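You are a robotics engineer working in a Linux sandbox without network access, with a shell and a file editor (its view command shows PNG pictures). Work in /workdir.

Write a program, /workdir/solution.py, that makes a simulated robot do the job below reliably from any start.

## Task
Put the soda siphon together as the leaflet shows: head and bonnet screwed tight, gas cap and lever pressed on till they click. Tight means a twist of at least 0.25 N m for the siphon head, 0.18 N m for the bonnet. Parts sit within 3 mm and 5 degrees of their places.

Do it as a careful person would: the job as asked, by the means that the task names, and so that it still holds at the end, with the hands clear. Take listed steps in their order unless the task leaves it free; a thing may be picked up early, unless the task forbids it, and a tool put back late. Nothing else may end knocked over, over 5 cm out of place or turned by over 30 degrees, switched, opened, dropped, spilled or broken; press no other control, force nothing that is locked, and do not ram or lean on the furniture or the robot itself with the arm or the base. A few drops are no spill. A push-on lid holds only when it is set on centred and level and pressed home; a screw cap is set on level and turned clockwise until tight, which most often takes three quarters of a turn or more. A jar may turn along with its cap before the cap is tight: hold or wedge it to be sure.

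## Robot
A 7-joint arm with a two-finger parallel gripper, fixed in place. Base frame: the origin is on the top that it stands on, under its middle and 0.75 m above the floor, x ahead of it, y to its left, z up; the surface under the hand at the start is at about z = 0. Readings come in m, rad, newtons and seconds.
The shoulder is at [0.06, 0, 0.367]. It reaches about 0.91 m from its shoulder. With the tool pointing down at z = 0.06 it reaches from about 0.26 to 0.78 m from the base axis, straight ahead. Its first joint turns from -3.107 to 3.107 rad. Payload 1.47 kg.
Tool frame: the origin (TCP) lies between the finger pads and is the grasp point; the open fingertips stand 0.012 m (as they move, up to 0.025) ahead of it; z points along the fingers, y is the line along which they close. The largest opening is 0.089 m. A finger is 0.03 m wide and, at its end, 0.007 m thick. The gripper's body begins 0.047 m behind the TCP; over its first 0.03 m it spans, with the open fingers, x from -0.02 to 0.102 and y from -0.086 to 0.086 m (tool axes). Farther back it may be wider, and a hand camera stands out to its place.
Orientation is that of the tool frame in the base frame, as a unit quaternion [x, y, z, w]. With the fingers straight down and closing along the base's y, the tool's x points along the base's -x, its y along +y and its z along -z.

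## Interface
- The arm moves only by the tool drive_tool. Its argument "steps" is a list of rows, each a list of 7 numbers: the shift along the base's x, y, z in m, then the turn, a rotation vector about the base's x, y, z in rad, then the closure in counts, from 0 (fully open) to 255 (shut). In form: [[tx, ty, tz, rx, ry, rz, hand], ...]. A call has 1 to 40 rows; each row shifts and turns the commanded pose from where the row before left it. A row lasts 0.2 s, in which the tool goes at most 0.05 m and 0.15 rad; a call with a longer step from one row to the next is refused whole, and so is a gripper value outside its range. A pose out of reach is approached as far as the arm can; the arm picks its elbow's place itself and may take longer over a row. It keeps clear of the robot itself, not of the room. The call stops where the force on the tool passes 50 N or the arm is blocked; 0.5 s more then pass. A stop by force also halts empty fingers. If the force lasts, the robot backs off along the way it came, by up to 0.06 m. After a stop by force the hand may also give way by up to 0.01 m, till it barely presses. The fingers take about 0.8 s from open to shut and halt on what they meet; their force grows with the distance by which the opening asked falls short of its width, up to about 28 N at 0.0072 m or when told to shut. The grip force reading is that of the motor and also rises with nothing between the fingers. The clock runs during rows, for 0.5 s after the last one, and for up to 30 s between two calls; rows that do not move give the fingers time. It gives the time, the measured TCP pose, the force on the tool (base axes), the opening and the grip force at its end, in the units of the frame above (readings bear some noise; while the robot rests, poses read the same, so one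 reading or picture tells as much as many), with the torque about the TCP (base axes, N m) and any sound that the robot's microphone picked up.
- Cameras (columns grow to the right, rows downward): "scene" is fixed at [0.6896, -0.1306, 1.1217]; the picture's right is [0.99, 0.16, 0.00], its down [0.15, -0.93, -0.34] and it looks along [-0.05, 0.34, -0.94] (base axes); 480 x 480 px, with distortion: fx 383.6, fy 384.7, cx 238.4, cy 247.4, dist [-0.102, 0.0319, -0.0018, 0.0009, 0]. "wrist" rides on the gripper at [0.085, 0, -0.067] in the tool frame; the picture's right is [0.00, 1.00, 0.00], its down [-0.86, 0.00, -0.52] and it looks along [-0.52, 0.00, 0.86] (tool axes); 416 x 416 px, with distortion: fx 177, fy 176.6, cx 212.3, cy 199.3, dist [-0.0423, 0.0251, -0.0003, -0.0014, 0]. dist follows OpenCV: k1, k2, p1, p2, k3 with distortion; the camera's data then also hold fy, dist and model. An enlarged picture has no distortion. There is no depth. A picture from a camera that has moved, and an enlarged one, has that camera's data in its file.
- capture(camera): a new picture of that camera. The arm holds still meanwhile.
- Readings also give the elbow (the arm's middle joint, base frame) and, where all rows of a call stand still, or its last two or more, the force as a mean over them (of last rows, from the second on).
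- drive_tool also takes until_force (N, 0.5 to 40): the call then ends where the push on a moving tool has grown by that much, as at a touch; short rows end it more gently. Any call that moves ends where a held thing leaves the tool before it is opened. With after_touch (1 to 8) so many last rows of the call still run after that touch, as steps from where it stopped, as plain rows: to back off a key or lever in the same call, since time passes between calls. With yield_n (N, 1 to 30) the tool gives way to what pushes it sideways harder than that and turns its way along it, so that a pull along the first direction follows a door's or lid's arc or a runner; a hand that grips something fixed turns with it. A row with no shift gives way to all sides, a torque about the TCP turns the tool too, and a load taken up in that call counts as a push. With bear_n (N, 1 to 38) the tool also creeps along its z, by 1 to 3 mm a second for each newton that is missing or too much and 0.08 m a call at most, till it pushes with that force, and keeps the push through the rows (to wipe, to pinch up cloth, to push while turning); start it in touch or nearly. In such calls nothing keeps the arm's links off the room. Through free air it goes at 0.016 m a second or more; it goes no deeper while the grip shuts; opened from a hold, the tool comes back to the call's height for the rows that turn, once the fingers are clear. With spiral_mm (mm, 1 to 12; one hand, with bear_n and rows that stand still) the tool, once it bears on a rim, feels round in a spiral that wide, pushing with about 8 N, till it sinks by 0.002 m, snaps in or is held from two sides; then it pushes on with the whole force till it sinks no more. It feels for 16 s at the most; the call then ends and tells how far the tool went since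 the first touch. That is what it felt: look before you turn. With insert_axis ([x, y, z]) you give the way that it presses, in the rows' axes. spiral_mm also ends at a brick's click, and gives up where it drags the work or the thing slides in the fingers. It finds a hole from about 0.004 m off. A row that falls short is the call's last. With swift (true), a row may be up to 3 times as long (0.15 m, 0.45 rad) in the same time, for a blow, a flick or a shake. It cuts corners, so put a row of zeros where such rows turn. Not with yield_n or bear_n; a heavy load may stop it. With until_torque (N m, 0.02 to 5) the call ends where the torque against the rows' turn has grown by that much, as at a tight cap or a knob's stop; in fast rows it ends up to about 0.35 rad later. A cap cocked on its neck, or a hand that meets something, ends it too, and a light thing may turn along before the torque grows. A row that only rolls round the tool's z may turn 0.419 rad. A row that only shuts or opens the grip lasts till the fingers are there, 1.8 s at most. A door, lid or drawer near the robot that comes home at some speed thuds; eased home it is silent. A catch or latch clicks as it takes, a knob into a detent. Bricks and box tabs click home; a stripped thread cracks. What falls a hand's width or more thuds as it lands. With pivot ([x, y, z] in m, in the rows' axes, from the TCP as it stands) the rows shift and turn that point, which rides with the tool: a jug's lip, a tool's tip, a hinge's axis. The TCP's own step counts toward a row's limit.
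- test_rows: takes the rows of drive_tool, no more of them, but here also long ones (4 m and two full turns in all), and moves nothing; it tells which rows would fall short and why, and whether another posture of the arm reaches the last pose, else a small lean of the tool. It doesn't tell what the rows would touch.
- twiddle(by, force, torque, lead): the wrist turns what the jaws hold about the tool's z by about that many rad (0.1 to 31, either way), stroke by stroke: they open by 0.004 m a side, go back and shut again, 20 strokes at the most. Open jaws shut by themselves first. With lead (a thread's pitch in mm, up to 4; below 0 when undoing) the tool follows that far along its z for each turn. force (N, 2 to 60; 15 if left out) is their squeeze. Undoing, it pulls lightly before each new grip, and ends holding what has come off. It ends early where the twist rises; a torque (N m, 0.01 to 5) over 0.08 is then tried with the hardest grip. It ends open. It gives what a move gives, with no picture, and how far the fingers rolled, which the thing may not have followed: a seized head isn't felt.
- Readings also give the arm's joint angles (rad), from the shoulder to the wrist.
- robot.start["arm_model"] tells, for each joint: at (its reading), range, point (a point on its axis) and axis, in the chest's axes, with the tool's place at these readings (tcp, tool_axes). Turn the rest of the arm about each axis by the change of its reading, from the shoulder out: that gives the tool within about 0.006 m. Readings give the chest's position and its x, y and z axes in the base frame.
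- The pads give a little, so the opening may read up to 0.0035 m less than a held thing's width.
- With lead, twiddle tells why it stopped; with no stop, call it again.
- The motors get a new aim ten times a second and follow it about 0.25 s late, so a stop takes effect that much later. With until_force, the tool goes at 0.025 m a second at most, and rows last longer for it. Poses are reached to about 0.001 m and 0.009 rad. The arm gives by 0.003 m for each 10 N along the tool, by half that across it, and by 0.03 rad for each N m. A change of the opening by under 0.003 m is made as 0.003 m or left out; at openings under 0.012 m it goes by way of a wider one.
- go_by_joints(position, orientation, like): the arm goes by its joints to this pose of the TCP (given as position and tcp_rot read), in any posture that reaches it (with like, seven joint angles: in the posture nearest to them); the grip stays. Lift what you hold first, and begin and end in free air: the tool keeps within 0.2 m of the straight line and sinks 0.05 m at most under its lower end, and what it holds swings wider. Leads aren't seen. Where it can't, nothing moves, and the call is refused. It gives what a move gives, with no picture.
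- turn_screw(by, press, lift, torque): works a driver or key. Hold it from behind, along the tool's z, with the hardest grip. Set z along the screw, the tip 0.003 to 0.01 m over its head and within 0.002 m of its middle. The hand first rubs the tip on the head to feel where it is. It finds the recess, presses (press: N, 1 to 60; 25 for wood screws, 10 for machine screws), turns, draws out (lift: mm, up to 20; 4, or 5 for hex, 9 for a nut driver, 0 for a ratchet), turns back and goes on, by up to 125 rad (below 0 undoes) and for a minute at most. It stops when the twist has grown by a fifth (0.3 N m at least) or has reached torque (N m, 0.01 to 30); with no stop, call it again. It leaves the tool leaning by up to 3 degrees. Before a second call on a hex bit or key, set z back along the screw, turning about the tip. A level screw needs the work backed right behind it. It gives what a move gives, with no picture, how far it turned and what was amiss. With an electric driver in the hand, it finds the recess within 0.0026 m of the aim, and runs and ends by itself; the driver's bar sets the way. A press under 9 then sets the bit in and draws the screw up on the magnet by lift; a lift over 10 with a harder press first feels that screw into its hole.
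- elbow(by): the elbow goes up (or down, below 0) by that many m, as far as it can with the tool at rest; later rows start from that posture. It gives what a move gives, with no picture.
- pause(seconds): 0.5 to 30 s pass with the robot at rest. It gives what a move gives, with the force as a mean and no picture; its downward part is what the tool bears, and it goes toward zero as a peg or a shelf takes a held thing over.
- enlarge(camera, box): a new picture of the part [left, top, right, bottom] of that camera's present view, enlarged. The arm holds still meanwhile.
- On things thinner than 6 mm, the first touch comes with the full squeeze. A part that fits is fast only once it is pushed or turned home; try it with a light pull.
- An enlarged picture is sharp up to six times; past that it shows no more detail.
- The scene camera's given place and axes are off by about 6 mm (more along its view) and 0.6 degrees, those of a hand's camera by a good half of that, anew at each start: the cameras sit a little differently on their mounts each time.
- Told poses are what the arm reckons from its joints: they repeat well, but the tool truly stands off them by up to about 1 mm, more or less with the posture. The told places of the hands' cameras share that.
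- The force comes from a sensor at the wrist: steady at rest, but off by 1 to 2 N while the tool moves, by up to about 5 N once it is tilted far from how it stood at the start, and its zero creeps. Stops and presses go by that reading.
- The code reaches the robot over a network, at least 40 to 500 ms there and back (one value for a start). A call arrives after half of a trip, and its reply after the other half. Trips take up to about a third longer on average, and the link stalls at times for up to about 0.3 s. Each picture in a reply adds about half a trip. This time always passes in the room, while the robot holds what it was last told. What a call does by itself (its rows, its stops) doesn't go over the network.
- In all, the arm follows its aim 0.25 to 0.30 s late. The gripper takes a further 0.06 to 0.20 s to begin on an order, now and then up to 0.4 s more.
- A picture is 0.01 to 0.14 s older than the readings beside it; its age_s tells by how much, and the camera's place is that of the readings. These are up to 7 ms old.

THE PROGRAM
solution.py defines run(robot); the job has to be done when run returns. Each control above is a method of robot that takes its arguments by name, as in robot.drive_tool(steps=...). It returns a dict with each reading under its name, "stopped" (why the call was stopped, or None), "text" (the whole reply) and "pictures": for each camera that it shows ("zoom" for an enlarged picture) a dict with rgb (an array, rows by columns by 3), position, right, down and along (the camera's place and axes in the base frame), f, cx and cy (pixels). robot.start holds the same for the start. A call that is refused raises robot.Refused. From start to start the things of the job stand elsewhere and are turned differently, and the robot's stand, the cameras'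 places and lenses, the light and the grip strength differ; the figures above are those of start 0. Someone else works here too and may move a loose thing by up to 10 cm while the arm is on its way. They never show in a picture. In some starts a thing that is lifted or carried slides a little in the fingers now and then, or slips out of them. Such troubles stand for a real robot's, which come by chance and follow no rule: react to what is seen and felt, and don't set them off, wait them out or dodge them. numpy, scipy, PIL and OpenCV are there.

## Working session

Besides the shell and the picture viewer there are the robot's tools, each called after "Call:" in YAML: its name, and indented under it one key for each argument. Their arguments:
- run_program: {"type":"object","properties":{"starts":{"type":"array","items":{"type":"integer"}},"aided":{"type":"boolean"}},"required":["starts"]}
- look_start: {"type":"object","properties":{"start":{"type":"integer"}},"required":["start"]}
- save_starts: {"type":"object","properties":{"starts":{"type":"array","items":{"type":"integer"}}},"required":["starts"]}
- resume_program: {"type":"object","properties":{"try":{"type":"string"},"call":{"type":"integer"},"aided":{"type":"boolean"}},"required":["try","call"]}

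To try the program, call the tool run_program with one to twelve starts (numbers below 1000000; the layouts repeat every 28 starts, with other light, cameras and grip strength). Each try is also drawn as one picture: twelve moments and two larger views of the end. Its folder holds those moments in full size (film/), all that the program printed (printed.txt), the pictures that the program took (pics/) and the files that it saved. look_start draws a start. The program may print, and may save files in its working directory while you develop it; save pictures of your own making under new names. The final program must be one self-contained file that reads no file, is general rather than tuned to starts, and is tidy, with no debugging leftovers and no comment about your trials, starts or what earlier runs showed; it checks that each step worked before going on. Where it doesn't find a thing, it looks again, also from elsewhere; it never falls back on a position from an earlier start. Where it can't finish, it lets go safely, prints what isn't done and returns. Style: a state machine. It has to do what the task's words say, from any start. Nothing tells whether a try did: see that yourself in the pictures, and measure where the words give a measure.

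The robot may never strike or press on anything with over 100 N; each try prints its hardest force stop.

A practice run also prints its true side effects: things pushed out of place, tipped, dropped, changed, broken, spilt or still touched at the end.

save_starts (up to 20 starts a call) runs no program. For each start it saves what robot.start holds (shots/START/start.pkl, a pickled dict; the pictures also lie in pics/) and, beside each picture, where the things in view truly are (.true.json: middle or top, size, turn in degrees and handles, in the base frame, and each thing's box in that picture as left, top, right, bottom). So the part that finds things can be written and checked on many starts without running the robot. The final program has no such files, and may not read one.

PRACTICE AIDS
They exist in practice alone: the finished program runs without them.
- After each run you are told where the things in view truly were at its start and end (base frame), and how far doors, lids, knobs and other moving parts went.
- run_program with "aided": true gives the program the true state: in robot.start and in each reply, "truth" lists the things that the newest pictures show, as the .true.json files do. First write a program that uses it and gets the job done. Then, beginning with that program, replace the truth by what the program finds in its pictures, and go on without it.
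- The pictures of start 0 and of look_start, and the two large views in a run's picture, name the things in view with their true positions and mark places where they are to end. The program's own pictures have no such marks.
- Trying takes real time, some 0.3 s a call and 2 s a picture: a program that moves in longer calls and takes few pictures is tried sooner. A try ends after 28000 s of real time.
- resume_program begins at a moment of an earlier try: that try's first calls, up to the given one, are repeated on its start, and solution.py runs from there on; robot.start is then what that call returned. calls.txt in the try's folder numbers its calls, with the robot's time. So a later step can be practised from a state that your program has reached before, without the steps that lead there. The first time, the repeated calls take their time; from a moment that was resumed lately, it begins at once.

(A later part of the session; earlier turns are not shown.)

```bash
cd /workdir && cat src/b_sight.py
```

```text
# ----------------------------------------------------------------------------- sight

def ramp(value, low, high):
    return np.clip((value - low) / (high - low), 0, 1)


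def tint_of(rgb):
    """Log red/green and blue/green ratios, which shadows hardly change."""
    logs = np.log(rgb + 6)
    return logs[..., [0, 2]] - logs[..., [1]]


class Eye:
    """What is learnt about the hand camera: the table's tint in it and its mounting error."""

    def __init__(self):
        self.table_tint = None
        self.mount_error = np.zeros(6)

    def learn_tint(self, views):
        tints = np.concatenate([tint_of(view.rgb[::4, ::4]).reshape(-1, 2) for view in views])
        wooden = (tints[:, 1] < -0.18) & (tints[:, 0] < -tints[:, 1])
        self.table_tint = np.median(tints[wooden] if wooden.any() else tints, axis=0)


class View:
    """One undistorted picture of the hand camera."""

    def __init__(self, picture, eye):
        self.rgb = cv2.GaussianBlur(picture["rgb"].astype(np.float32), (0, 0), 0.8)
        axes = np.array([picture["right"], picture["down"], picture["along"]]).T
        self.told = frame(Rotation.from_matrix(axes).as_matrix(), picture["position"])
        self.focal, self.centre = picture["f"], np.array([picture["cx"], picture["cy"]])
        self.width, self.eye, self.classes = self.rgb.shape[1], eye, None

    @property
    def pose(self):
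        return self.told @ shift(self.eye.mount_error[:3]) @ turn(self.eye.mount_error[3:])

    def pixels(self, local):
        return local[..., :2] / np.maximum(local[..., 2:], MM) * self.focal + self.centre

    def project(self, points):
        return self.pixels(placed(inverse(self.pose), points))

    def shows(self, pixels, border=0):
        return ((pixels >= border) & (pixels <= self.width - 1 - border)).all(axis=-1)

    def colour(self, names):
        """How well each pixel matches any of the named colours, from 0 to 1."""
        if self.classes is None:
            tint = tint_of(self.rgb) - self.eye.table_tint
            warm, rosy = tint @ (0.49, -0.87), tint @ (0.87, 0.49)
            red, blue = ramp(rosy, 0.26, 0.40), ramp(warm, -0.45, -0.60)
            brown = ramp(rosy, 0.03, 0.08) * (1 - red)
            brass = ramp(rosy, -0.04, -0.12) * ramp(warm, 0.08, 0.25)
            grey = ramp(warm, -0.05, -0.17) * (1 - blue) * ramp(rosy, 0.10, 0.05)
            table = ramp(np.abs(rosy), 0.08, 0.05) * ramp(warm, -0.12, -0.06)
            shade = self.rgb.mean(axis=2)
            classes = dict(red=red, blue=blue, brown=brown, brass=brass, grey=grey, table=table,
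                           black=ramp(shade / np.median(shade), 0.55, 0.35))
            self.classes = {name: (255 * share).astype(np.uint8) for name, share in classes.items()}
        return np.minimum(sum(self.classes[name] / np.float32(255) for name in names), 1)


def sample(image, pixels):
    pixels = pixels.astype(np.float32)
    return cv2.remap(image, pixels[..., 0], pixels[..., 1], cv2.INTER_LINEAR,
                     borderMode=cv2.BORDER_REPLICATE)


def mosaic(views, colours, points):
    """A colour's strength at a grid of points in each view; NaN where a view misses them."""
    layers = []
    for view in views:
        pixels = view.project(points)
        layers.append(np.where(view.shows(pixels), sample(view.colour(colours), pixels), np.nan))
    return np.array(layers)


def mean_seen(layers):
    return np.nansum(layers, axis=0) / np.maximum(np.isfinite(layers).sum(axis=0), 1)


def ground_grid(centre, reach, step, height):
    offsets = np.arange(-reach, reach + step / 2, step)
    xs, ys = np.meshgrid(centre[0] + offsets, centre[1] + offsets, indexing="ij")
    return np.dstack([xs, ys, np.full_like(xs, height)])


def ring_mean(image, inner, outer):
    """Mean over a ring round every cell; the radii are in cells."""
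    offsets = np.arange(-int(outer) - 1, int(outer) + 2)
    radii = np.hypot(*np.meshgrid(offsets, offsets))
    kernel = ((radii >= inner) & (radii <= outer)).astype(float)
    return cv2.filter2D(image, -1, kernel / kernel.sum())


def peaks(score, points, least, apart):
    """Points at the score's local maxima, the best first."""
    cells = np.argwhere((score == maximum_filter(score, apart)) & (score > least))
    return [points[i, j] for i, j in sorted(cells, key=lambda cell: -score[tuple(cell)])]


def filled(polygons, size):
    mask = np.zeros((size, size), np.uint8)
    for polygon in polygons:
        corners = cv2.convexHull(np.round(polygon.reshape(-1, 2) * 16).astype(np.int32))
        cv2.fillConvexPoly(mask, corners, 1, shift=4)
    return mask


def template(mask, gap=0):
    """Filter that responds to a patch of this shape with nothing round it, beyond a blurred gap."""
    inner, outer = (cv2.dilate(mask, np.ones((2 * width + 1,) * 2, np.uint8)) for width in (gap, gap + 3))
    return mask / mask.sum() - (0.8 + 0.7 * gap) * (outer - inner) / (outer - inner).sum()


def distinct(options, count):
    """The best of (score, pose) options that are turned well apart from each other."""
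    chosen = []
    for score, pose in sorted(options, key=first, reverse=True):
        if all(np.linalg.norm(turn_between(pose, other)) > 0.6 for _, other in chosen):
            chosen.append((score, pose))
    return chosen[:count]


def outline(thing, pose, view):
    """Visible edge points of a thing, in its own frame, with their normals in the picture."""
    to_camera = inverse(view.pose) @ pose
    polygons = [view.pixels(placed(to_camera, piece.reshape(-1, 3))) for piece in thing.pieces]
    loops = []
    for piece, polygon in zip(thing.pieces, polygons):
        hull = cv2.convexHull(polygon.astype(np.float32), returnPoints=False).ravel()
        loops.append((piece.reshape(-1, 3)[hull], polygons))
    for height, radius in thing.rings:
        if inverse(to_camera)[2, 3] > height * MM:
            nearer = [polygon for piece, polygon in zip(thing.pieces, polygons)
                      if piece[..., 2].min() > (height - 0.1) * MM]
            loops.append((drum(height, height + 1, radius)[0], nearer))
    points, normals = [], []
    for loop, covering in loops:
        loop = np.vstack([loop, loop[:1]])
        pixels = view.pixels(placed(to_camera, loop))
        sides = np.diff(pixels, axis=0)
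        lengths = np.linalg.norm(sides, axis=1) + 1e-9
        ends = np.cumsum(lengths)
        marks = np.arange(0.5, ends[-1], np.clip(ends[-1] / 40, 2, 6))
        side = np.searchsorted(ends, marks)
        back = ((ends[side] - marks) / lengths[side])[:, None]
        normal = sides[side, ::-1] * (1, -1) / lengths[side, None]
        beside = pixels[side + 1] - sides[side] * back + 2.5 * normal
        keep = view.shows(beside, 4)
        columns, rows = np.round(beside[keep]).astype(int).T
        keep[keep] = filled(covering, view.width)[rows, columns] == 0
        points.append((loop[side + 1] * (1 - back) + loop[side] * back)[keep])
        normals.append(normal[keep])
    return np.concatenate(points), np.concatenate(normals)


def nearest_edges(view, pixels, normals, reach):
    """Offset along each normal to the clearest edge within reach, and that edge's contrast."""
    steps = np.arange(-np.ceil(reach) - 1.5, np.ceil(reach) + 1.6, 0.5)
    profile = sample(view.rgb, pixels[:, None] + normals[:, None] * steps[:, None])
    ahead, behind = profile[:, 4:], profile[:, :-4]
    shade = ahead.sum(axis=2, keepdims=True) + behind.sum(axis=2, keepdims=True) + 150
    change = (ahead - behind) * 6 / shade
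    tone = (ahead + behind + 50) * 3 / shade
    brightening = change.mean(axis=2, keepdims=True)
    contrast = np.sqrt(((change - tone * brightening) ** 2).sum(axis=2)
                       + 0.2 * brightening[..., 0] ** 2)
    steps = steps[2:-2]
    best = (contrast * np.exp(-0.5 * (steps / reach) ** 2))[:, 1:-1].argmax(axis=1) + 1
    before, peak, after = (contrast[np.arange(len(best)), best + i] for i in (-1, 0, 1))
    nudge = (after - before) / np.maximum(2 * (2 * peak - before - after), 1e-6)
    return steps[best] + 0.5 * np.clip(nudge, -1, 1), peak


def fit(thing, guess, views, doubt, reach=2 * MM, above=-1.0, axes=np.eye(3), centre=None):
    """Moves the thing's outline onto the edges in the views.

    `doubt` is the guess's uncertainty in three shifts along `axes` and three turns about
    `centre`; edges lower than `above` are taken as hidden. Returns the pose and the share of
    the outline that lies on edges.
    """
    centre = placed(guess, thing.middle) if centre is None else centre
    prior, change, pose, support = 1 / np.square(doubt), np.zeros(6), guess, 0.0
    for search in reach * np.array([1, 1, 0.7, 0.5, 0.3, 0.1, 0.1]):
        rows, misses, weights, matched = [], [], [], []
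        for view in views:
            points, normals = outline(thing, pose, view)
            points = placed(pose, points)
            points, normals = points[points[:, 2] > above], normals[points[:, 2] > above]
            if len(points) < 8:
                continue
            local = placed(inverse(view.pose), points)
            pixel_size = local[:, 2].mean() / view.focal
            noise = np.hypot(0.3 * MM, 0.6 * pixel_size)
            offsets, contrast = nearest_edges(view, view.pixels(local), normals,
                                              max(search, 2.5 * noise) / pixel_size)
            miss = offsets * pixel_size
            pull = np.c_[normals, -(normals * local[:, :2]).sum(axis=1) / local[:, 2]]
            pull = pull @ view.pose[:3, :3].T
            rows.append(np.c_[pull @ axes, np.cross(points - centre, pull) @ axes])
            misses.append(miss)
            trust = ramp(contrast, 0.015, 0.06) / (1 + (miss / max(search / 2, noise)) ** 2)
            weights.append(trust * 25 / len(points) / noise ** 2)
            matched.append(np.mean((np.abs(miss) < 1.5 * noise) * ramp(contrast, 0.015, 0.04)))
        if not rows:
            return guess, 0.0
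        rows, misses, weights = map(np.concatenate, (rows, misses, weights))
        change += np.linalg.solve(rows.T @ (rows * weights[:, None]) + np.diag(prior),
                                  rows.T @ (weights * misses) - prior * change)
        pose = shift(axes @ change[:3]) @ about(centre, turn(axes @ change[3:])) @ guess
        support = np.mean(matched)
    return pose, support


def guesses(thing, down, views, spot, radius):
    """Poses resting on one side near `spot`, by how well its colour fills their silhouettes."""
    cell = min(thing.size / 12, 3 * MM)
    shifts = ground_grid((0, 0), radius, cell, 0)
    yaws = [0] if thing.round and abs(down[2]) == 1 else np.arange(0, 6.28, thing.turn_step)
    poses = [thing.resting(down, yaw, spot) for yaw in yaws]
    half = int(1.5 * (thing.size + radius) / cell) + 6
    scores = np.zeros((len(poses), *shifts.shape[:2]))
    for view in views:
        camera = inverse(view.pose)
        scale = placed(camera, spot)[2] / view.focal / cell
        origin = view.project(spot) * scale - half
        colour = cv2.GaussianBlur(view.colour(thing.colours), (0, 0), 0.5 / scale)
        window = cv2.warpAffine(colour, np.c_[np.eye(2) * scale, -origin], (2 * half, 2 * half))
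        moves = (view.project(spot + shifts) - view.project(spot)) * scale
        for score, pose in zip(scores, poses):
            polygons = [view.pixels(placed(camera @ pose, piece)).reshape(-1, 2) * scale - origin
                        for piece in thing.pieces]
            corner = np.floor(np.concatenate(polygons).min(axis=0)) - 5
            size = int((np.concatenate(polygons) - corner).max()) + 6
            inside = filled([polygon - corner for polygon in polygons], size)
            match = cv2.filter2D(window, -1, template(inside, 1), anchor=(0, 0),
                                 borderType=cv2.BORDER_CONSTANT)
            score += sample(match, corner + moves) / len(views)
    found = [(score.max(), shift(shifts.reshape(-1, 3)[score.argmax()]) @ pose)
             for score, pose in zip(scores, poses)]
    return distinct(found, 2)


def mouth_shown(thing, pose, views):
    """Over 1 if the views that face the underside show the opening in it, under 1 if not."""
    cameras = [placed(inverse(pose), view.pose[:3, 3]) for view in views]
    facing = [view for view, camera in zip(views, cameras)
              if camera[2] < -0.25 * np.linalg.norm(camera)]
    if not thing.mouth or not facing:
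        return 1.0
    return 0.4 + 1.6 * fit(disc(thing.mouth), pose, facing, np.repeat([0.3 * MM, 1e-4], 3), MM)[1]


def trust(thing, doubted, upright, pose):
    """Weight of a pose; it falls with each of the doubted (thing, pose) pairs that it is like."""
    doubts = sum(other is thing and np.linalg.norm(placed(other_pose - pose, thing.middle)) < 0.015
                 and other_pose[:3, 2] @ pose[:3, 2] > 0.7 for other, other_pose in doubted)
    return 0.7 ** doubts * (upright if lean(pose) < 0.1 else 1)


def recognise(thing, views, spot, radius, belief, leaning=False):
    """A score from 0 to 1 and the pose of the thing near `spot`, on a surface of that height.

    It is taken to rest on one of its sides, or else to be `leaning` in any way. Rival poses
    are weighed by the function `belief`.
    """
    downs = [] if not views else thing.slants() if leaning else thing.rests
    options = [(likeness, guess, down) for down in downs
               for likeness, guess in guesses(thing, down, views, spot, radius) if likeness > 0.15]
    sightings = [(0.0, np.eye(4))]
    for likeness, guess, down in sorted(options, key=first, reverse=True)[:10]:
        tilt, lift = (0.2, 5) if leaning else (0.01 if abs(down[2]) == 1 else 0.06, 1)
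        pose, support = fit(thing, guess, views, (5 * MM, 5 * MM, lift * MM, tilt, tilt, 0.2),
                            reach=np.clip(thing.size / 8, 2 * MM, 6 * MM))
        score = mouth_shown(thing, pose, views) * np.sqrt(likeness) * support
        foot = thing.foot(pose)
        sightings.append((0.65 * score, raised(pose, max(0, -foot))) if leaning
                         else (score, raised(pose, spot[2] - foot)))
    return max(sightings, key=lambda seen: seen[0] * belief(seen[1]))


def calibrate(eye, views, spot):
    """Finds the bottle's bore in each view and, from how they agree, the camera's mounting.

    Returns the middle of the bore, or None if the views do not agree on one.
    """
    sightings = []
    for view in views:
        likeness, guess = guesses(BORE, -UP, [view], spot, 0.025)[0]
        if likeness > 0.4:
            pose, _ = fit(BORE, guess, [view], (3 * MM, 3 * MM, 1e-5, 1e-5, 1e-5, 1e-5), MM)
            sightings.append((view, view.project(pose[:3, 3])))
    if len(sightings) < 0.7 * len(views):
        return None

    def misses(unknowns):
        eye.mount_error = unknowns[:6] * np.repeat([2.5 * MM, 0.005], 3)
        bore = spot + unknowns[6:] * (0.02, 0.02, 0.5 * MM)
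        off = [(view.project(bore) - pixel) * np.linalg.norm(view.told[:3, 3] - bore) / view.focal
               for view, pixel in sightings]
        return np.r_[np.ravel(off) / (0.2 * MM), unknowns]

    solution = least_squares(misses, np.zeros(9), loss="soft_l1", f_scale=2).x
    agreed = np.median(np.abs(misses(solution)[:-9])) < 3
    return spot + solution[6:] * (0.02, 0.02, 0) if agreed else None
```

```bash
cd /workdir && cat src/c_table.py src/d_arm.py
```

```text
# ----------------------------------------------------------------------------- the table

BORE_HEIGHT = 0.170
POST_HEIGHT = 0.168
RACK = (-0.055, 0.015, 0.018)   # where the riser tube stands in the board's post
UNKNOWN_HEIGHT = 0.28           # the leaflet and whatever else hides the table count as this tall
NO_WALL = shift(-3 * X)
CELL = 2 * MM                   # of the map of the table


def bottle_spots(views):
    """Places where a grey column stands on a brown plate with bare table round it."""
    ground = ground_grid((0.5, 0), 0.55, 5 * MM, 0.015)
    plate = mean_seen(mosaic(views, BOTTLE.colours, ground))
    table = mean_seen(mosaic(views, ("table",), ground))
    column = np.mean([mean_seen(mosaic(views, ("grey",), ground + UP * height))
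                      for height in (0.09, 0.12, 0.15)], axis=0)
    score = ring_mean(plate, 9, 14) * ring_mean(table, 22, 27) * ring_mean(column, 0, 4)
    return [np.array([*spot[:2], BORE_HEIGHT]) for spot in peaks(score, ground, 0.1, 15)[:3]]


def find_base(thing, telltale, views, grid, allowed):
    """Pose of a thing by its flat base; a piece on that base tells which way round it is."""
    colour = mean_seen(mosaic(views, thing.colours, grid + UP * thing.pieces[0][1, 0, 2]))
    cell, options = grid[1, 0, 0] - grid[0, 0, 0], []
    half = int(0.11 / cell)
    for yaw in np.radians(np.arange(0, 360, 5)):
        base = placed(turn(UP * yaw), thing.pieces[0])[..., [1, 0]] / cell + half
        score = cv2.filter2D(colour, -1, template(filled([base], 2 * half + 1))) * allowed
        options.append((score.max(), shift(grid.reshape(-1, 3)[score.argmax()]) @ turn(UP * yaw)))
    options = distinct(options, 4)
    doubt = (5 * MM, 5 * MM, 1e-5, 1e-5, 1e-5, 0.1)
    poses = [fit(thing, guess, views, doubt, 5 * MM)[0] for score, guess in options
             if score >= 0.9 * options[0][0]]
    return max(poses, key=lambda pose: fit(telltale, pose, views, np.full(6, MM))[1])


def racked(part, pose):
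    return part is RISER and lean(pose) < 0.3


def showing(part, pose):
    """Middle and radius of what shows of a loose part."""
    if racked(part, pose):
        return placed(pose, UP * 0.16), 0.025
    return placed(pose, part.middle), 1.3 * part.size + 0.006


def racked_riser(guess, views):
    """A score and the pose of the riser tube in the board's post, where only its top shows."""
    pose, support = fit(RISER, guess, views, (4 * MM, 4 * MM, MM, 1e-3, 1e-3, 1e-3), 5 * MM,
                        POST_HEIGHT)
    flange = placed(pose, drum(153, 153.1, 9.5))
    likeness = mean_seen(mosaic(views, RISER.colours, flange)).mean()
    return np.sqrt(likeness) * support, at_height(pose, RACK[2])


def seated(part, guess, views, above=-1.0, play=0.0):
    """Pose of a part on the siphon, which may have turned by `play` since it was held."""
    doubt = (2 * MM, 2 * MM, 2 * MM, 0.005, 0.005, 0.1 if play else 0.03)
    return max((fit(part, guess @ turn(UP * yaw), views, doubt, 3 * MM, above)
                for yaw in np.arange(-play, play + 0.01, 0.15)), key=itemgetter(1))


class Relief:
    """Heights of obstacles on a millimetre grid, each widened by a margin."""
    CORNER, CELLS = np.array([-0.4, -1.0]), (1600, 2000)

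    def __init__(self, prisms, margin):
        self.heights = np.zeros(self.CELLS, np.uint16)
        for polygon, top in sorted(prisms, key=lambda prism: prism[1]):
            corners = [np.round((polygon - self.CORNER)[:, ::-1] / MM).astype(np.int32)]
            cv2.fillPoly(self.heights, corners, round(top / MM))
            cv2.polylines(self.heights, corners, True, round(top / MM), max(1, int(2 * margin / MM)))

    def at(self, points):
        cells = np.round((points[..., :2] - self.CORNER) / MM).astype(int)
        cells = np.clip(cells, 0, np.subtract(self.CELLS, 1))
        return self.heights[cells[..., 0], cells[..., 1]] * MM

    def clearance(self, points):
        return (points[..., 2] - self.at(points)).min(axis=-1)


def prisms_of(pieces, pose):
    corners = [placed(pose, piece.reshape(-1, 3)).astype(np.float32) for piece in pieces]
    return [(cv2.convexHull(points[:, :2].copy())[:, 0], points[:, 2].max()) for points in corners]


def tidied(mask, operation, radius):
    kernel = cv2.getStructuringElement(cv2.MORPH_ELLIPSE, (2 * int(radius / CELL) + 1,) * 2)
    return cv2.morphologyEx(mask.astype(np.uint8), operation, kernel) > 0


def room_in(mask):
    """Each cell's distance from the border of the mask."""
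    return cv2.distanceTransform(mask.astype(np.uint8), cv2.DIST_L2, 5) * CELL


def find_wall(hull, feet):
    """The side of the table's hull with most points at which something rises from the table.

    The pose's x axis points from the wall into the room.
    """
    sides = [(feet[feet @ level(yaw) < edge + 6 * MM], yaw) for yaw in np.arange(0, 6.28, 0.005)
             if (edge := (hull @ level(yaw)).min()) < -0.25]
    points, yaw = max(sides, key=lambda side: len(side[0]))
    if len(points) * CELL < 0.06:
        return NO_WALL
    middle = points.mean(axis=0)
    slope = np.polyfit((points - middle) @ level(yaw + np.pi / 2), points @ level(yaw), 1)[0]
    return shift(middle) @ turn(UP * (yaw - slope))


class Table:
    """Where everything stands, as made out from pictures taken all round above the bottle."""

    def __init__(self, views, bore):
        self.bore, self.parts = bore, {}
        self.grid = ground_grid(bore, 0.56, CELL, 0)
        coarse = self.grid[::2, ::2]
        away = np.linalg.norm((coarse - bore)[..., :2], axis=2)
        self.fixtures = {STAND: np.eye(4),
                         BOTTLE: find_base(BOTTLE, HOLDER, views, coarse, away < 3 * MM),
                         BOARD: find_base(BOARD, POST, views, coarse, away > 0.11)}
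        bottle, board = (prisms_of(thing.pieces, self.fixtures[thing]) for thing in (BOTTLE, BOARD))
        rack = prisms_of(POST.pieces, raised(self.fixtures[BOARD], 0.025))
        self.ground = Relief(bottle[:2] + board[:1], 0)
        self.screens = Relief(bottle[2:] + rack, 3 * MM)
        self.wooden, self.ruddy = np.full((2, *self.grid.shape[:2]), -1.0)
        self.map_room(views)

    def map_room(self, views):
        """Adds views to the map of the bare table, the wall, and large things in the way."""
        for strength, colours in ((self.wooden, ["table"]), (self.ruddy, ["table", "brown", "red"])):
            strength[:] = np.fmax.reduce([strength, *mosaic(views, colours, self.grid)])
        bare = tidied(self.wooden > 0.5, cv2.MORPH_OPEN, 0.008).astype(np.uint8)
        _, labels, stats, _ = cv2.connectedComponentsWithStats(bare)
        self.bare = labels == 1 + stats[1:, cv2.CC_STAT_AREA].argmax()
        hull = cv2.convexHull(np.argwhere(self.bare))[:, 0]
        top = filled([hull[:, ::-1]], len(self.grid)) > 0
        floor = tidied((self.ruddy > 0.5) & ~top, cv2.MORPH_OPEN, 0.02)
        hidden = ~self.bare & ~floor & (self.ground.at(self.grid) == 0)
        solid = tidied(hidden & (self.wooden >= 0), cv2.MORPH_OPEN, 0.02)
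        feet = self.bare & (room_in(~solid) < 1.5 * CELL)
        self.wall = find_wall(self.grid[tuple(hull.T)], self.grid[feet])
        hidden &= placed(inverse(self.wall), self.grid)[..., 0] > 2 * CELL
        self.large = tidied(hidden, cv2.MORPH_OPEN, 0.033)
        self.fringe = hidden & (room_in(~self.large) < 0.015)
        self.inland = room_in(top & ~self.large) > 0.008

    def prisms(self, without=None):
        """Outlines and heights of all that stands on the table."""
        parts = [prism for part, pose in self.parts.items() for prism in prisms_of(part.pieces, pose)]
        unknown = self.large | self.fringe & (Relief(parts, 0.015).at(self.grid) == 0)
        contours = cv2.findContours(unknown.astype(np.uint8), cv2.RETR_EXTERNAL,
                                    cv2.CHAIN_APPROX_SIMPLE)[0]
        return [(self.grid[contour[:, 0, 1], contour[:, 0, 0], :2], UNKNOWN_HEIGHT)
                for contour in contours] + [
            prism for thing, pose in {**self.fixtures, **self.parts}.items() if thing is not without
            for prism in prisms_of(thing.pieces, pose)]

    def enter(self, part, pose):
        """Notes a measured pose; a part that lies against the wall tells where that is."""
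        self.parts[part] = pose
        gap = placed(inverse(self.wall) @ pose, part.corners)[:, 0].min()
        if gap < 0.01:
            self.wall = self.wall @ shift(X * gap)

    def below(self, point):
        """The spot under `point` on the table, the plate, the holder or the board."""
        return np.array([*point[:2], self.ground.at(point)])

    def in_sight(self, spot, views):
        """The views in which neither the bottle nor the post hides the spot."""
        steps = np.linspace(0.05, 0.8, 100)[:, None]
        return [view for view in views if view.shows(view.project(spot), 12)
                and self.screens.clearance(spot + steps * (view.pose[:3, 3] - spot)) > 0]

    def vacant(self):
        """Cells in which nothing known stands, not even a screw of the plate."""
        screws = [drum(0, 30, 4, x=x, y=y) for x, y in product((-63, 63), repeat=2)]
        known = [prism for thing, pose in {**self.fixtures, **self.parts}.items()
                 for prism in prisms_of(thing.pieces, pose)]
        taken = Relief(known + prisms_of(screws, self.fixtures[BOTTLE]), 0)
        return self.inland & (taken.at(self.grid) <= self.ground.at(self.grid))

    def fits_in(self, part, pose):
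        """Whether no other thing is known to be in that place."""
        middle = placed(pose, part.middle)
        return self.screens.at(middle) == 0 and all(
            np.linalg.norm(placed(other_pose, other.surface) - middle, axis=1).min() > 9 * MM
            for other, other_pose in self.parts.items())

    def search(self, parts, views, doubted=(), leaning=False):
        """Enters those of the parts that the views show, the surest sightings first."""
        if RISER in parts and RISER not in self.parts:
            score, pose = racked_riser(self.fixtures[BOARD] @ shift(RACK), views)
            if score > 0.25:
                self.parts[RISER] = pose
        vacant, sightings = self.vacant(), []
        for part in (part for part in parts if part not in self.parts):
            radius, belief = part.girth * MM / CELL, partial(trust, part, doubted, 1.2)
            heights = self.ground.at(self.grid) + min(part.middle[2], 0.015)
            colour = mean_seen(mosaic(views, part.colours, self.grid + UP * heights[..., None]))
            colour *= self.inland
            blob = ring_mean(colour, 0, radius) - 0.7 * ring_mean(colour, radius + 4, radius + 9)
            for spot in map(self.below, peaks(blob * vacant, self.grid, 0.08, 13)[:8]):
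                score, pose = recognise(part, self.in_sight(spot, views), spot,
                                        part.size / 3 + 8 * MM, belief, leaning)
                sightings.append((score * belief(pose), part, pose))
        for score, part, pose in sorted(sightings, key=first, reverse=True):
            if score > 0.28 and part not in self.parts and self.fits_in(part, pose):
                self.parts[part] = pose

    def free_spots(self, shoulder, count=3):
        """Roomy spots of bare table within easy reach, ahead of the robot if there are any."""
        room = room_in(self.bare & (Relief(self.prisms(), 0).at(self.grid) == 0))
        reach = np.linalg.norm((self.grid - shoulder)[..., :2], axis=2)
        away = np.linalg.norm((self.grid - self.bore)[..., :2], axis=2)
        score = (np.minimum(room, 0.13) - 0.1 * away - np.maximum(np.abs(reach - 0.47) - 0.08, 0)
                 - 0.2 * np.maximum(0.2 - self.grid[..., 0], 0))
        return peaks(score, self.grid, 0, 41)[:count]


# ----------------------------------------------------------------------------- the arm

WIDEST = 0.0888
HEADROOM = 0.025        # kept under the hand and its load on the way
ELBOW_ROOM = 0.15       # kept between the tool and the wall on the way
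STIFFNESS = 1600        # of the arm and the siphon together when pressing down, in N/m
TWIST_LIMIT = 2.85      # how far the last joint is turned either way


def fingertip(opening):
    """How far the fingertips stand ahead of the tool's origin."""
    return np.interp(opening, (0, 0.02, 0.03, 0.05, 0.07, WIDEST),
                     (0.0246, 0.0256, 0.0252, 0.0232, 0.0189, 0.0126))


@lru_cache(maxsize=None)
class Hand:
    """The room that the hand takes, in the tool frame, between two openings in millimetres."""

    def __init__(self, narrow, wide):
        short, long = np.sort(fingertip(np.array([narrow, wide]) * MM)) / MM
        near, far = narrow / 2, wide / 2
        fingers = [box(xs, side * np.array(ys), zs) for side in (1, -1) for xs, ys, zs in (
            ((-16, 16), (near, far + 7.5), (short - 39, long)),
            ((-8.5, 8.5), (near, far + 13), (short - 39, long - 8)),
            ((-14, 14), (near, far + 16), (short - 52, long - 39)))]
        span = min(far + 51, 87)
        links = [box((-14, 14), side * np.array([min(near, 12), outer]), zs) for side in (1, -1)
                 for outer, zs in ((far + 28, (short - 62, long - 50)), (span, (short - 85, long - 62)))]
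        body = [*links, box((-25, 25), (-52, 52), (-80, -47)), box((-32, 32), (-52, 52), (-120, -80)),
                box((-38, 38), (-52, 52), (-190, -120)), box((-56, -32), (-30, 30), (-120, -82)),
                box((32, 85), (-14, 14), (-125, -92)), box((75, 110), (-22, 22), (-100, -66))]
        self.boxes = np.array(fingers + body).reshape(-1, 8, 3)
        self.fingers = np.concatenate([skin(piece, 3 * MM) for piece in fingers])
        self.body = np.concatenate([skin(piece, 0.012) for piece in body])
        self.whole = np.concatenate([self.fingers[::4], self.body])
        self.tips = np.concatenate([piece[1] for piece in fingers])
        self.knobs = np.concatenate([piece[1] for piece in body])

    def contains(self, points):
        low, high = self.boxes.min(axis=1) - MM, self.boxes.max(axis=1) + MM
        return ((points[:, None] > low) & (points[:, None] < high)).all(axis=2).any()


def opened_from(width):
    """The room that the hand takes between this opening and its widest."""
    return Hand(round(width / MM), round(WIDEST / MM))


class Space:
    """Tells whether the hand and the arm stay clear of a set of obstacles."""

    def __init__(self, prisms, wall=NO_WALL):
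        self.wall, self.way = wall, Relief(prisms, 15 * MM)
        self.tight, self.roomy, self.body = (
            Relief(prisms + prisms_of(WALL.pieces, wall), margin * MM) for margin in (1.5, 5, 8))

    def admits(self, tool, hand):
        return (self.tight.clearance(placed(tool, hand.fingers)) > 1.2 * MM
                and self.body.clearance(placed(tool, hand.body)) > 6 * MM)

    def from_wall(self, points):
        return placed(inverse(self.wall), points)[..., 0].min()

    def passes(self, tool, points):
        return (self.way.clearance(placed(tool, points)) > HEADROOM - 5 * MM
                and self.from_wall(tool[:3, 3]) > ELBOW_ROOM - 0.02)

    def hover(self, tool, points):
        """The lowest pose above `tool`, and off the wall, from which it is safe to travel."""
        short = max(0, ELBOW_ROOM - self.from_wall(tool[:3, 3]))
        stretch = [shift(self.wall[:3, 0] * off) @ tool for off in (*np.arange(0, short, 0.02), short)]
        headroom = min(self.way.clearance(placed(pose, points)) for pose in stretch)
        return raised(stretch[-1], max(0, HEADROOM + 2 * MM - headroom))


class Chain:
    """The arm's kinematics."""
    NIMBLE = np.array([1, 1, 0.15, 1, 1, 1, 1])     # sparing the third joint keeps the elbow up
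    UNDERSIDE = np.array([level(around) * np.cos(down) - UP * np.sin(down)
                          for around, down in product(np.arange(12) * np.pi / 6, (0, 0.6, 1.2))])

    def __init__(self, start):
        model, chest = start["arm_model"], np.array(start["chest position"])
        self.rest, self.limits = np.array(model["at"]), np.array(model["range"]) + (0.08, -0.08)
        self.points = np.array(model["point"]) + chest
        self.axes = np.array(model["axis"]) / np.linalg.norm(model["axis"], axis=1)[:, None]
        self.tool = frame(Rotation.from_matrix(np.transpose(model["tool_axes"])).as_matrix(),
                          model["tcp"] + chest)
        self.shoulder = self.points[1]
        self.barred = []    # tool poses of which the arm has fallen short

    def forward(self, joints):
        """The tool's pose, and a point on each joint's axis and its direction."""
        rotations = Rotation.from_rotvec(self.axes * (joints - self.rest)[:, None]).as_matrix()
        link, points, axes = np.eye(4), np.empty((7, 3)), np.empty((7, 3))
        for i, (rotation, point) in enumerate(zip(rotations, self.points)):
            points[i], axes[i] = placed(link, point), link[:3, :3] @ self.axes[i]
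            link = link @ frame(rotation, point - rotation @ point)
        return link @ self.tool, points, axes

    def solve(self, tool, joints=None):
        """Joint angles that reach the pose, or None."""
        if joints is None:
            azimuth = heading(placed(tool, -0.25 * UP) - self.shoulder)
            twist = wrapped(azimuth + np.pi / 2 - heading(-tool[:3, 1]))
            joints = np.array([azimuth, 0.2, 0, 1.6, 0, 1.0, twist])
        for _ in range(40):
            nimble = self.NIMBLE * (joints == np.clip(joints, *self.limits.T))
            joints = np.clip(joints, *self.limits.T)
            pose, points, axes = self.forward(joints)
            miss = np.r_[tool[:3, 3] - pose[:3, 3], 0.3 * turn_between(pose, tool)]
            if np.linalg.norm(miss) < 0.2 * MM:
                return joints
            slope = np.r_[np.cross(axes, pose[:3, 3] - points).T, 0.3 * axes.T] * nimble
            step = nimble * (slope.T @ np.linalg.solve(slope @ slope.T + 1e-4 * np.eye(6), miss))
            joints = joints + step * min(1, 0.4 / np.abs(step).max())
        return None

    def clear(self, joints, space):
        """Whether the wrist and the forearm keep off the obstacles."""
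        tool, points, axes = self.forward(joints)
        balls = [(placed(tool, -0.235 * UP), 0.045), (points[4], 0.068),
                 *((points[4] - axes[4] * back, 0.045) for back in np.arange(0.06, 0.3, 0.05))]
        skins = np.concatenate([centre + radius * self.UNDERSIDE for centre, radius in balls])
        return space.way.clearance(skins) > 0.015 and space.from_wall(skins) > 0.02

    def descends(self, top, tool, space):
        """Whether the tool can go straight down without a folded elbow or a flip of the wrist."""
        if any(np.abs(tool - other).max() < 0.1 for other in self.barred):
            return False
        joints, drop = None, top[2, 3] - tool[2, 3]
        for height in np.linspace(drop, 0, int(drop / 0.06) + 2):
            before, joints = joints, self.solve(raised(tool, height), joints)
            if (joints is None or joints[3] > 3.01 or abs(joints[6]) > TWIST_LIMIT
                    or not self.clear(joints, space)
                    or before is not None and abs(joints[4] - before[4]) > 0.35
                    or abs(joints[5]) < 0.1 and abs(np.sin(joints[4])) > 0.4):
                return False
        return True

    def strain(self, tools):
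        """Roughly how far the arm has to stretch for each pose; 1 is its full length."""
        wrists = tools[..., :3, 3] - 0.247 * tools[..., :3, 2] - self.shoulder
        along = (wrists * tools[..., :3, 2]).sum(axis=-1)
        across = np.sqrt(np.maximum((wrists ** 2).sum(axis=-1) - along ** 2, 0))
        return np.hypot(along, across - 0.076) / 0.645


class Arm:
    """Moves the robot and takes its pictures."""

    def __init__(self, robot):
        self.robot, self.state = robot, robot.start
        self.chain, self.eye = Chain(robot.start), Eye()
        self.lens = robot.start["pictures"]["wrist"]
        axes = np.array([self.lens["right"], self.lens["down"], self.lens["along"]]).T
        self.mount = inverse(self.pose) @ frame(axes, self.lens["position"])
        self.asked, self.unloaded = WIDEST, np.zeros(3)
        self.news = ""      # sounds and reasons for stops since the last grip

    @property
    def pose(self):
        return frame(Rotation.from_quat(self.state["tcp_rot"]).as_matrix(), self.state["position"])

    @property
    def joints(self):
        return np.array(self.state["joint angles"])

    @property
    def force(self):
        """The force on the tool since it was last tared."""
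        return self.state["contact_force"] - self.unloaded

    @property
    def opening(self):
        return self.state["opening"]

    def bulk(self, load=()):
        """Points on the hand as it is now, and on its load, in the tool frame."""
        opening = round(self.opening / MM)
        return np.concatenate([Hand(opening, opening).whole, np.reshape(load, (-1, 3))])

    def note(self, reply):
        self.state = reply
        self.news += f" {reply.get('heard')} {reply['stopped']}"
        return reply["stopped"]

    def drive(self, rows, **options):
        """Runs rows of shifts and turns; tells why they were stopped, if they were."""
        closure = float(np.clip(255 * (1 - self.asked / WIDEST), 0, 255))
        steps = [[*map(float, row), closure] for row in rows]
        for start in range(0, len(steps), 40):
            if self.note(self.robot.drive_tool(steps=steps[start:start + 40], **options)):
                break
        return self.state["stopped"]

    def glide(self, goal, pace=0.04, **options):
        """A straight move, `pace` to a row; tells why it was stopped, if it was."""
        way = np.r_[goal[:3, 3] - self.pose[:3, 3], turn_between(self.pose, goal)]
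        count = int(max(np.linalg.norm(way[:3]) / pace, np.linalg.norm(way[3:]) / 0.14)) + 1
        stopped = self.drive([way / count] * count, **options)
        if "out of reach" in self.state["text"] and np.linalg.norm((goal - self.pose)[:3, 3]) > 5 * MM:
            self.chain.barred.append(goal)
            raise Setback("the arm falls short")
        return stopped

    def go(self, goal, pace=0.04, **options):
        """A straight move that must not meet anything."""
        if self.glide(goal, pace, **options):
            raise Setback(f"a move was cut short ({self.state['stopped']})")

    def roll(self, angle, pace, **options):
        """Turns clockwise, seen from above."""
        count = int(abs(angle) / pace) + 1
        return self.drive([(0, 0, 0, 0, 0, -angle / count)] * count, **options)

    def settle(self, goal, point=np.zeros(3), within=0.75 * MM):
        """Corrects until a point of the tool frame is where the goal pose puts it."""
        for _ in range(5):
            miss = placed(goal, point) - placed(self.pose, point)
            if np.hypot(*miss[:2]) < within and abs(miss[2]) < 0.8 * MM:
                return
            self.drive([(*np.clip(0.7 * miss, -0.01, 0.01), 0, 0, 0)])

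    def tare(self):
        self.drive(np.zeros((2, 6)))
        self.unloaded = np.array(self.state["contact_force"])

    def bear(self, push, slant):
        """One short step toward pressing down with `push`, the force leaning by `slant`.

        The arm spreads outward as it presses, which the step makes up for.
        """
        force, outward = self.force, level(heading(self.pose[:3, 3] - self.chain.shoulder))
        rise = np.clip((force[2] - push) / STIFFNESS, -2 * MM, 5 * MM)
        aside = (0.15 * MM * (force - slant * force[2]) + 0.075 * rise * outward)[:2]
        self.drive([(*aside / 2, rise / 2, 0, 0, 0)] * 2 + [np.zeros(6)] * 2)

    def jaws(self, opening):
        if opening != self.asked:
            self.asked = opening
            self.drive([np.zeros(6)])

    def cross(self, goal):
        """Goes sideways until the tool is over the goal."""
        if flat_distance(self.pose[:3, 3], goal[:3, 3]) > 5 * MM:
            self.go(at_height(goal, self.pose[2, 3]), 0.01, until_force=5)

    def withdraw(self, space):
        """Rises straight out of the clutter, leaves the wall and opens wide."""
        above = space.hover(self.pose, opened_from(self.opening).whole)
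        if self.glide(at_height(self.pose, above[2, 3])):
            self.go(at_height(self.pose, above[2, 3]))
        self.cross(above)
        self.jaws(WIDEST)

    def swing(self, start, end):
        """Goes by the joints, in stages too short for the robot to choose a way of its own."""
        slant = max(np.sin(lean(self.chain.forward(joints)[0])) for joints in (start, end))
        stages = int(np.abs((end - start) * (1, 1, 1, 1, 1, 1, slant)).max() / 0.6) + 1
        for joints in np.linspace(start, end, stages + 1)[1:]:
            pose = self.chain.forward(joints)[0]
            if self.note(self.robot.go_by_joints(
                    position=pose[:3, 3].tolist(), like=joints.tolist(),
                    orientation=Rotation.from_matrix(pose[:3, :3]).as_quat().tolist())):
                raise Setback(f"a move was cut short ({self.state['stopped']})")

    def travel(self, goal, space, load=()):
        """Goes up, across by the joints and down, no higher than the obstacles demand."""
        bulk = self.bulk(load)

        def passable(start, end):
            line = np.linspace(start, end, int(np.abs(end - start).max() / 0.07) + 2)
            return all(space.passes(self.chain.forward(joints)[0], bulk)
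                       and self.chain.clear(joints, space) for joints in line)

        def levels(pose, seed):
            poses = [raised(space.hover(pose, bulk), lift) for lift in np.arange(0, 0.4, 0.04)]
            solved = [(pose, self.chain.solve(pose, seed)) for pose in poses]
            return [(pose, joints) for pose, joints in solved if joints is not None]

        routes = product(levels(self.pose, self.joints), levels(goal, None))
        for (start, before), (end, after) in sorted(routes, key=lambda r: r[0][0][2, 3] + r[1][0][2, 3]):
            if passable(before, after):
                if np.linalg.norm((start - self.pose)[:3, 3]) > 3 * MM:
                    self.go(start)
                self.swing(before, after)
                if end[2, 3] > goal[2, 3] + 3 * MM:
                    self.go(goal)
                return
        raise Setback("there is no clear way for the arm")

    def picture(self, region):
        reply = self.robot.enlarge(camera="wrist", box=[int(edge) for edge in region])
        return View(reply["pictures"]["zoom"], self.eye)

    def close_up(self, point, radius):
        """An enlarged picture of the surroundings of a point."""
        lens, width = self.lens, self.lens["rgb"].shape[1]
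        local = placed(inverse(self.pose @ self.mount), point)
        matrix = np.array([[lens["f"], 0, lens["cx"]], [0, lens["fy"], lens["cy"]], [0, 0, 1]])
        pixel = cv2.projectPoints(local[None], np.zeros(3), np.zeros(3), matrix,
                                  np.array(lens["dist"]))[0].ravel()
        half = int(np.clip(lens["f"] * radius / local[2], width / 12, width / 2))
        pixel = np.clip(pixel, half, width - half).astype(int)
        return self.picture([*(pixel - half), *(pixel + half)])

    def awkwardness(self, tool, point, space):
        """How poorly the camera would see a point with the hand open; over 1 if not at all."""
        camera = tool @ self.mount
        local = placed(inverse(camera), point)
        distance = np.linalg.norm(local)
        sight = camera[:3, 3] + np.outer(np.arange(0.05, distance - 0.015, 0.004) / distance,
                                         point - camera[:3, 3])
        hidden = (space.roomy.clearance(sight) < 0
                  or opened_from(WIDEST).contains(placed(inverse(tool), sight)))
        return hidden + (1 - local[2] / distance) * 3.5

    def look_round(self, point, height, count, space, screens, shoot):
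        """Pictures that `shoot` takes from evenly spaced sides of a point."""
        outward = (point - self.chain.shoulder) * (1, 1, 0)
        farthest = np.interp(height, (0.3, 0.42), (0.64, 0.58))
        position = (self.chain.shoulder * (1, 1, 0) + UP * height
                    + level(heading(outward)) * np.clip(np.linalg.norm(outward), 0.28, farthest))
        rounds = []
        for first_side in heading(outward) + np.arange(np.pi / 16, 2 * np.pi / count, np.pi / 8):
            poses = [space.hover(looking(position, first_side + side * 2 * np.pi / count), self.bulk())
                     for side in range(count)]
            stops = [(joints[6], pose) for pose in poses
                     if (joints := self.chain.solve(pose)) is not None and self.chain.clear(joints, space)]
            cost = (3 * (count - len(stops)) + sum(self.awkwardness(pose, point, screens) + 3 * pose[2, 3]
                                                   + 0.01 * twist ** 2 for twist, pose in stops))
            rounds.append((cost, sorted(stops, key=first, reverse=bool(self.joints[6] > 0))))
        views = []
        for _, pose in min(rounds, key=first)[1]:
            self.travel(pose, space)
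            views += shoot()
        return views
```

```bash
cd /workdir && cat src/e_plan.py
```

```text
# ----------------------------------------------------------------------------- planning grips

GAP = 0.011     # by which the fingers are opened wider than a part, before and after a grip


@dataclass
class Move:
    """A grip (the tool's pose in the part's frame) and the pose to which it takes the part."""
    grip: np.ndarray
    width: float
    goal: np.ndarray
    final: bool


def pad_places(hold, pitch, girth):
    """Places (x, z) for the middle of the fingertips' end on a hold, each with a cost.

    The steps take in the places where a corner just clears the table under a lying part and
    under a standing one. The cost grows as less of the hold lies well inside the pads.
    """
    sin, cos = np.sin(pitch), np.cos(pitch)
    heights = np.arange(hold.low + 0.5, hold.high)
    for x, z in product((1.8 + 16 * abs(cos) - girth) % 3 + np.arange(-21, 16, 3),
                        (1.8 + 16 * sin - hold.low) % 3 + np.arange(hold.low - 18, hold.high + 16, 3)):
        aside, along = np.meshgrid(np.array([-2, 0, 2]) - x, heights - z)
        across, depth = aside * cos - along * sin, aside * sin + along * cos
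        on_pad = (np.abs(across) < 15.3) & (depth > 0.7) & (depth < 30)
        if on_pad.all() if hold.facings else (on_pad.sum(axis=0) >= (2, 4, 2)).all():
            yield x, z, (ramp(on_pad.sum() / 3, 14, 0) + 0.02 * abs(across[on_pad].mean())
                         + 0.04 * abs(depth[on_pad].mean() - 8) ** 0.5)


@lru_cache(maxsize=1)
class Grips:
    """The ways to hold a part: straight from above, aslant, or by its ends, in order of cost."""

    def __init__(self, part):
        def rolls(degrees):
            return np.array([turn(UP * np.radians(angle)) for angle in degrees])

        def tool(width, x, z, pitch):
            return (shift(np.array([x, 0, z]) * MM) @ turn(Y * (np.pi + pitch))
                    @ shift(-UP * fingertip(width)))

        width, flips = 2 * part.holds[0].radius * MM, rolls((0, 180))
        bases = rolls(range(0, 360, 10 if part.round else 180))
        entries = [(bases @ tool(width, 0, part.grip, 0), width, 0, -1)]
        for hold, pitch in product(part.holds, np.radians(range(0, 166, 15))):
            width = 2 * hold.radius * MM
            bases = shift(X * hold.x * MM) @ rolls(hold.facings or range(0, 360, 15))
            for (x, z, cost), flip in product(pad_places(hold, pitch, part.girth), flips):
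                entries.append((bases @ tool(width, x, z, pitch) @ flip, width, pitch + 1e-3, cost))
        if part.ends:
            width = 2 * part.middle[2]
            bases = shift(part.middle) @ rolls(range(0, 360, 5)) @ turn(X * np.pi / 2)
            for x, z, flip in product(range(-13, 14), np.arange(2 - part.girth, part.ends - 2), flips):
                cost = 1 + abs(x) / 30 + ramp(part.ends - z, 12, 3)
                entries.append((bases @ tool(width, x, z, 0) @ flip, width, np.pi, cost))
        poses, *figures = zip(*entries)
        self.poses = np.concatenate(poses)
        self.widths, self.pitches, self.costs = np.repeat(figures, list(map(len, poses)), axis=1)


def gripping(width):
    return Hand(round(width / MM), round((width + GAP) / MM))


class Planner:
    """Finds how to take one part to its place, by way of a free spot of the table if need be."""
    PATIENCE = 5000

    def __init__(self, part, table, chain, extra=()):
        self.part, self.chain, self.grips = part, chain, Grips(part)
        self.space = Space([*table.prisms(without=part), *extra], table.wall)
        self.spots = table.free_spots(chain.shoulder)
        self.upright = [down for down in part.rests if down[2] == -1]

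    def resting_places(self, pose, rests):
        """Poses on the free spots; a round part on its end may come down on any of its sides."""
        spin = np.radians(165) * (self.part.round and abs(pose[2, 2]) > 0.95)
        choices = product(self.spots, rests, np.arange(12) * np.pi / 6)
        return [self.part.resting(down, yaw, spot) @ turn(UP * spin * number)
                for number, (spot, down, yaw) in enumerate(choices)]

    def rough_costs(self, pose, chosen):
        """Cost of some of the grips on the part in this pose; infinite if plainly impossible."""
        if len(chosen) > 10000:
            return np.concatenate([self.rough_costs(pose, half) for half in np.array_split(chosen, 2)])
        tools, costs = pose @ self.grips.poses[chosen], np.full(len(chosen), np.inf)
        tilts, strains = np.arccos(np.clip(-tools[:, 2, 2], -1, 1)), self.chain.strain(tools)
        possible = ((tilts < np.where(tools[:, 2, 3] < 0.1, 1.4, 1.6))
                    & (strains < 0.99) & (strains > 0.25))
        for width in np.unique(self.grips.widths[chosen]):
            some = np.flatnonzero(possible & (self.grips.widths[chosen] == width))
            hand, rotations = gripping(width), tools[some, :3, :3].transpose(0, 2, 1)
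            tips, knobs = (points @ rotations + tools[some, None, :3, 3]
                           for points in (hand.tips, hand.knobs))
            clear = (self.space.tight.clearance(tips) > 1.2 * MM) & (self.space.body.clearance(knobs) > 6 * MM)
            cost = (0.4 * tilts[some] ** 2 + ramp(tilts[some], 1.1, 1.6)
                    + 0.5 * (self.space.roomy.clearance(tips) < MM)
                    + 1.5 * ramp(strains[some], 0.92, 1) + ramp(strains[some], 0.45, 0.25))
            costs[some] = np.where(clear, cost, np.inf)
        return costs

    def room_for(self, pose, grip, width):
        """Whether the hand can come down on the part in this pose, shut, and leave again."""
        tool, points = pose @ grip, placed(inverse(grip), self.part.surface)
        opened = round((width + GAP) / MM)
        return (self.space.admits(tool, gripping(width))
                and not Hand(round(width / MM) + 4, opened).contains(points)
                and not any(Hand(opened, opened).contains(points - tool[2, :3] * lift)
                            for lift in (0.005, 0.01, 0.02, 0.035)))

    def in_reach(self, pose, grip, width):
        tool = pose @ grip
        bulk = np.concatenate([opened_from(width).whole, placed(inverse(grip), self.part.corners)])
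        return self.chain.descends(raised(self.space.hover(tool, bulk), 0.035), tool, self.space)

    def moves(self, pose, goals, final, steepest=np.pi):
        """The cheapest feasible move from the pose to each of the goals, the cheapest first."""
        chosen = np.flatnonzero(self.grips.pitches <= steepest)
        costs = self.grips.costs[chosen] + self.rough_costs(pose, chosen)
        chosen, costs = chosen[np.isfinite(costs)], costs[np.isfinite(costs)]
        totals = np.array([np.float32(costs + self.rough_costs(goal, chosen)) for goal in goals])
        options = np.flatnonzero(np.isfinite(totals))
        takes, reached, served, patience = {}, {}, set(), self.PATIENCE

        def workable(place, where, index):
            grip, width = self.grips.poses[index], self.grips.widths[index]
            key = where, np.round(grip[:3, :3], 2).tobytes()
            if reached.get(key) is False or not self.room_for(place, grip, width):
                return False
            reached[key] = self.in_reach(place, grip, width)
            return reached[key]

        for option in options[np.argsort(totals.flat[options])]:
            where, index = option // len(chosen), chosen[option % len(chosen)]
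            if where not in served and index not in takes:
                takes[index] = workable(pose, -1, index)
            if where not in served and takes[index]:
                if workable(goals[where], where, index):
                    served.add(where)
                    yield Move(self.grips.poses[index], self.grips.widths[index], goals[where], final)
                patience -= 1
                if patience == 0:
                    return

    def fetch(self, pose):
        """A move that brings the part to a free spot, or None."""
        places = self.resting_places(pose, self.upright if lean(pose) < 0.3 else self.part.rests)
        return next(self.moves(pose, places, False), None)

    def plan(self, pose, goals, steepest, detours=2):
        """The first move on the shortest way from the pose to one of the goals, or None.

        Where the table is in the fingers' way, a part is let go just above it, or else tipped
        a little, so that it settles by itself.
        """
        for move in self.moves(pose, goals, True, steepest):
            return move
        stages = [*product([0], ((0, 0), (9, 0), (12, 0.5), (12, -0.5)), self.upright),
                  *product([1], ((0, 0), (9, 0)), self.part.rests)]
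        for further, (gap, tip), down in (stage for stage in stages if stage[0] < detours):
            places = [raised(place @ turn(X * tip), gap * MM)
                      for place in self.resting_places(pose, [down])]
            for move in islice(self.moves(pose, places, False), 20):
                settled = raised(move.goal, -gap * MM) @ turn(X * -tip)
                if self.plan(settled, goals, steepest, further):
                    return move
        return None
```

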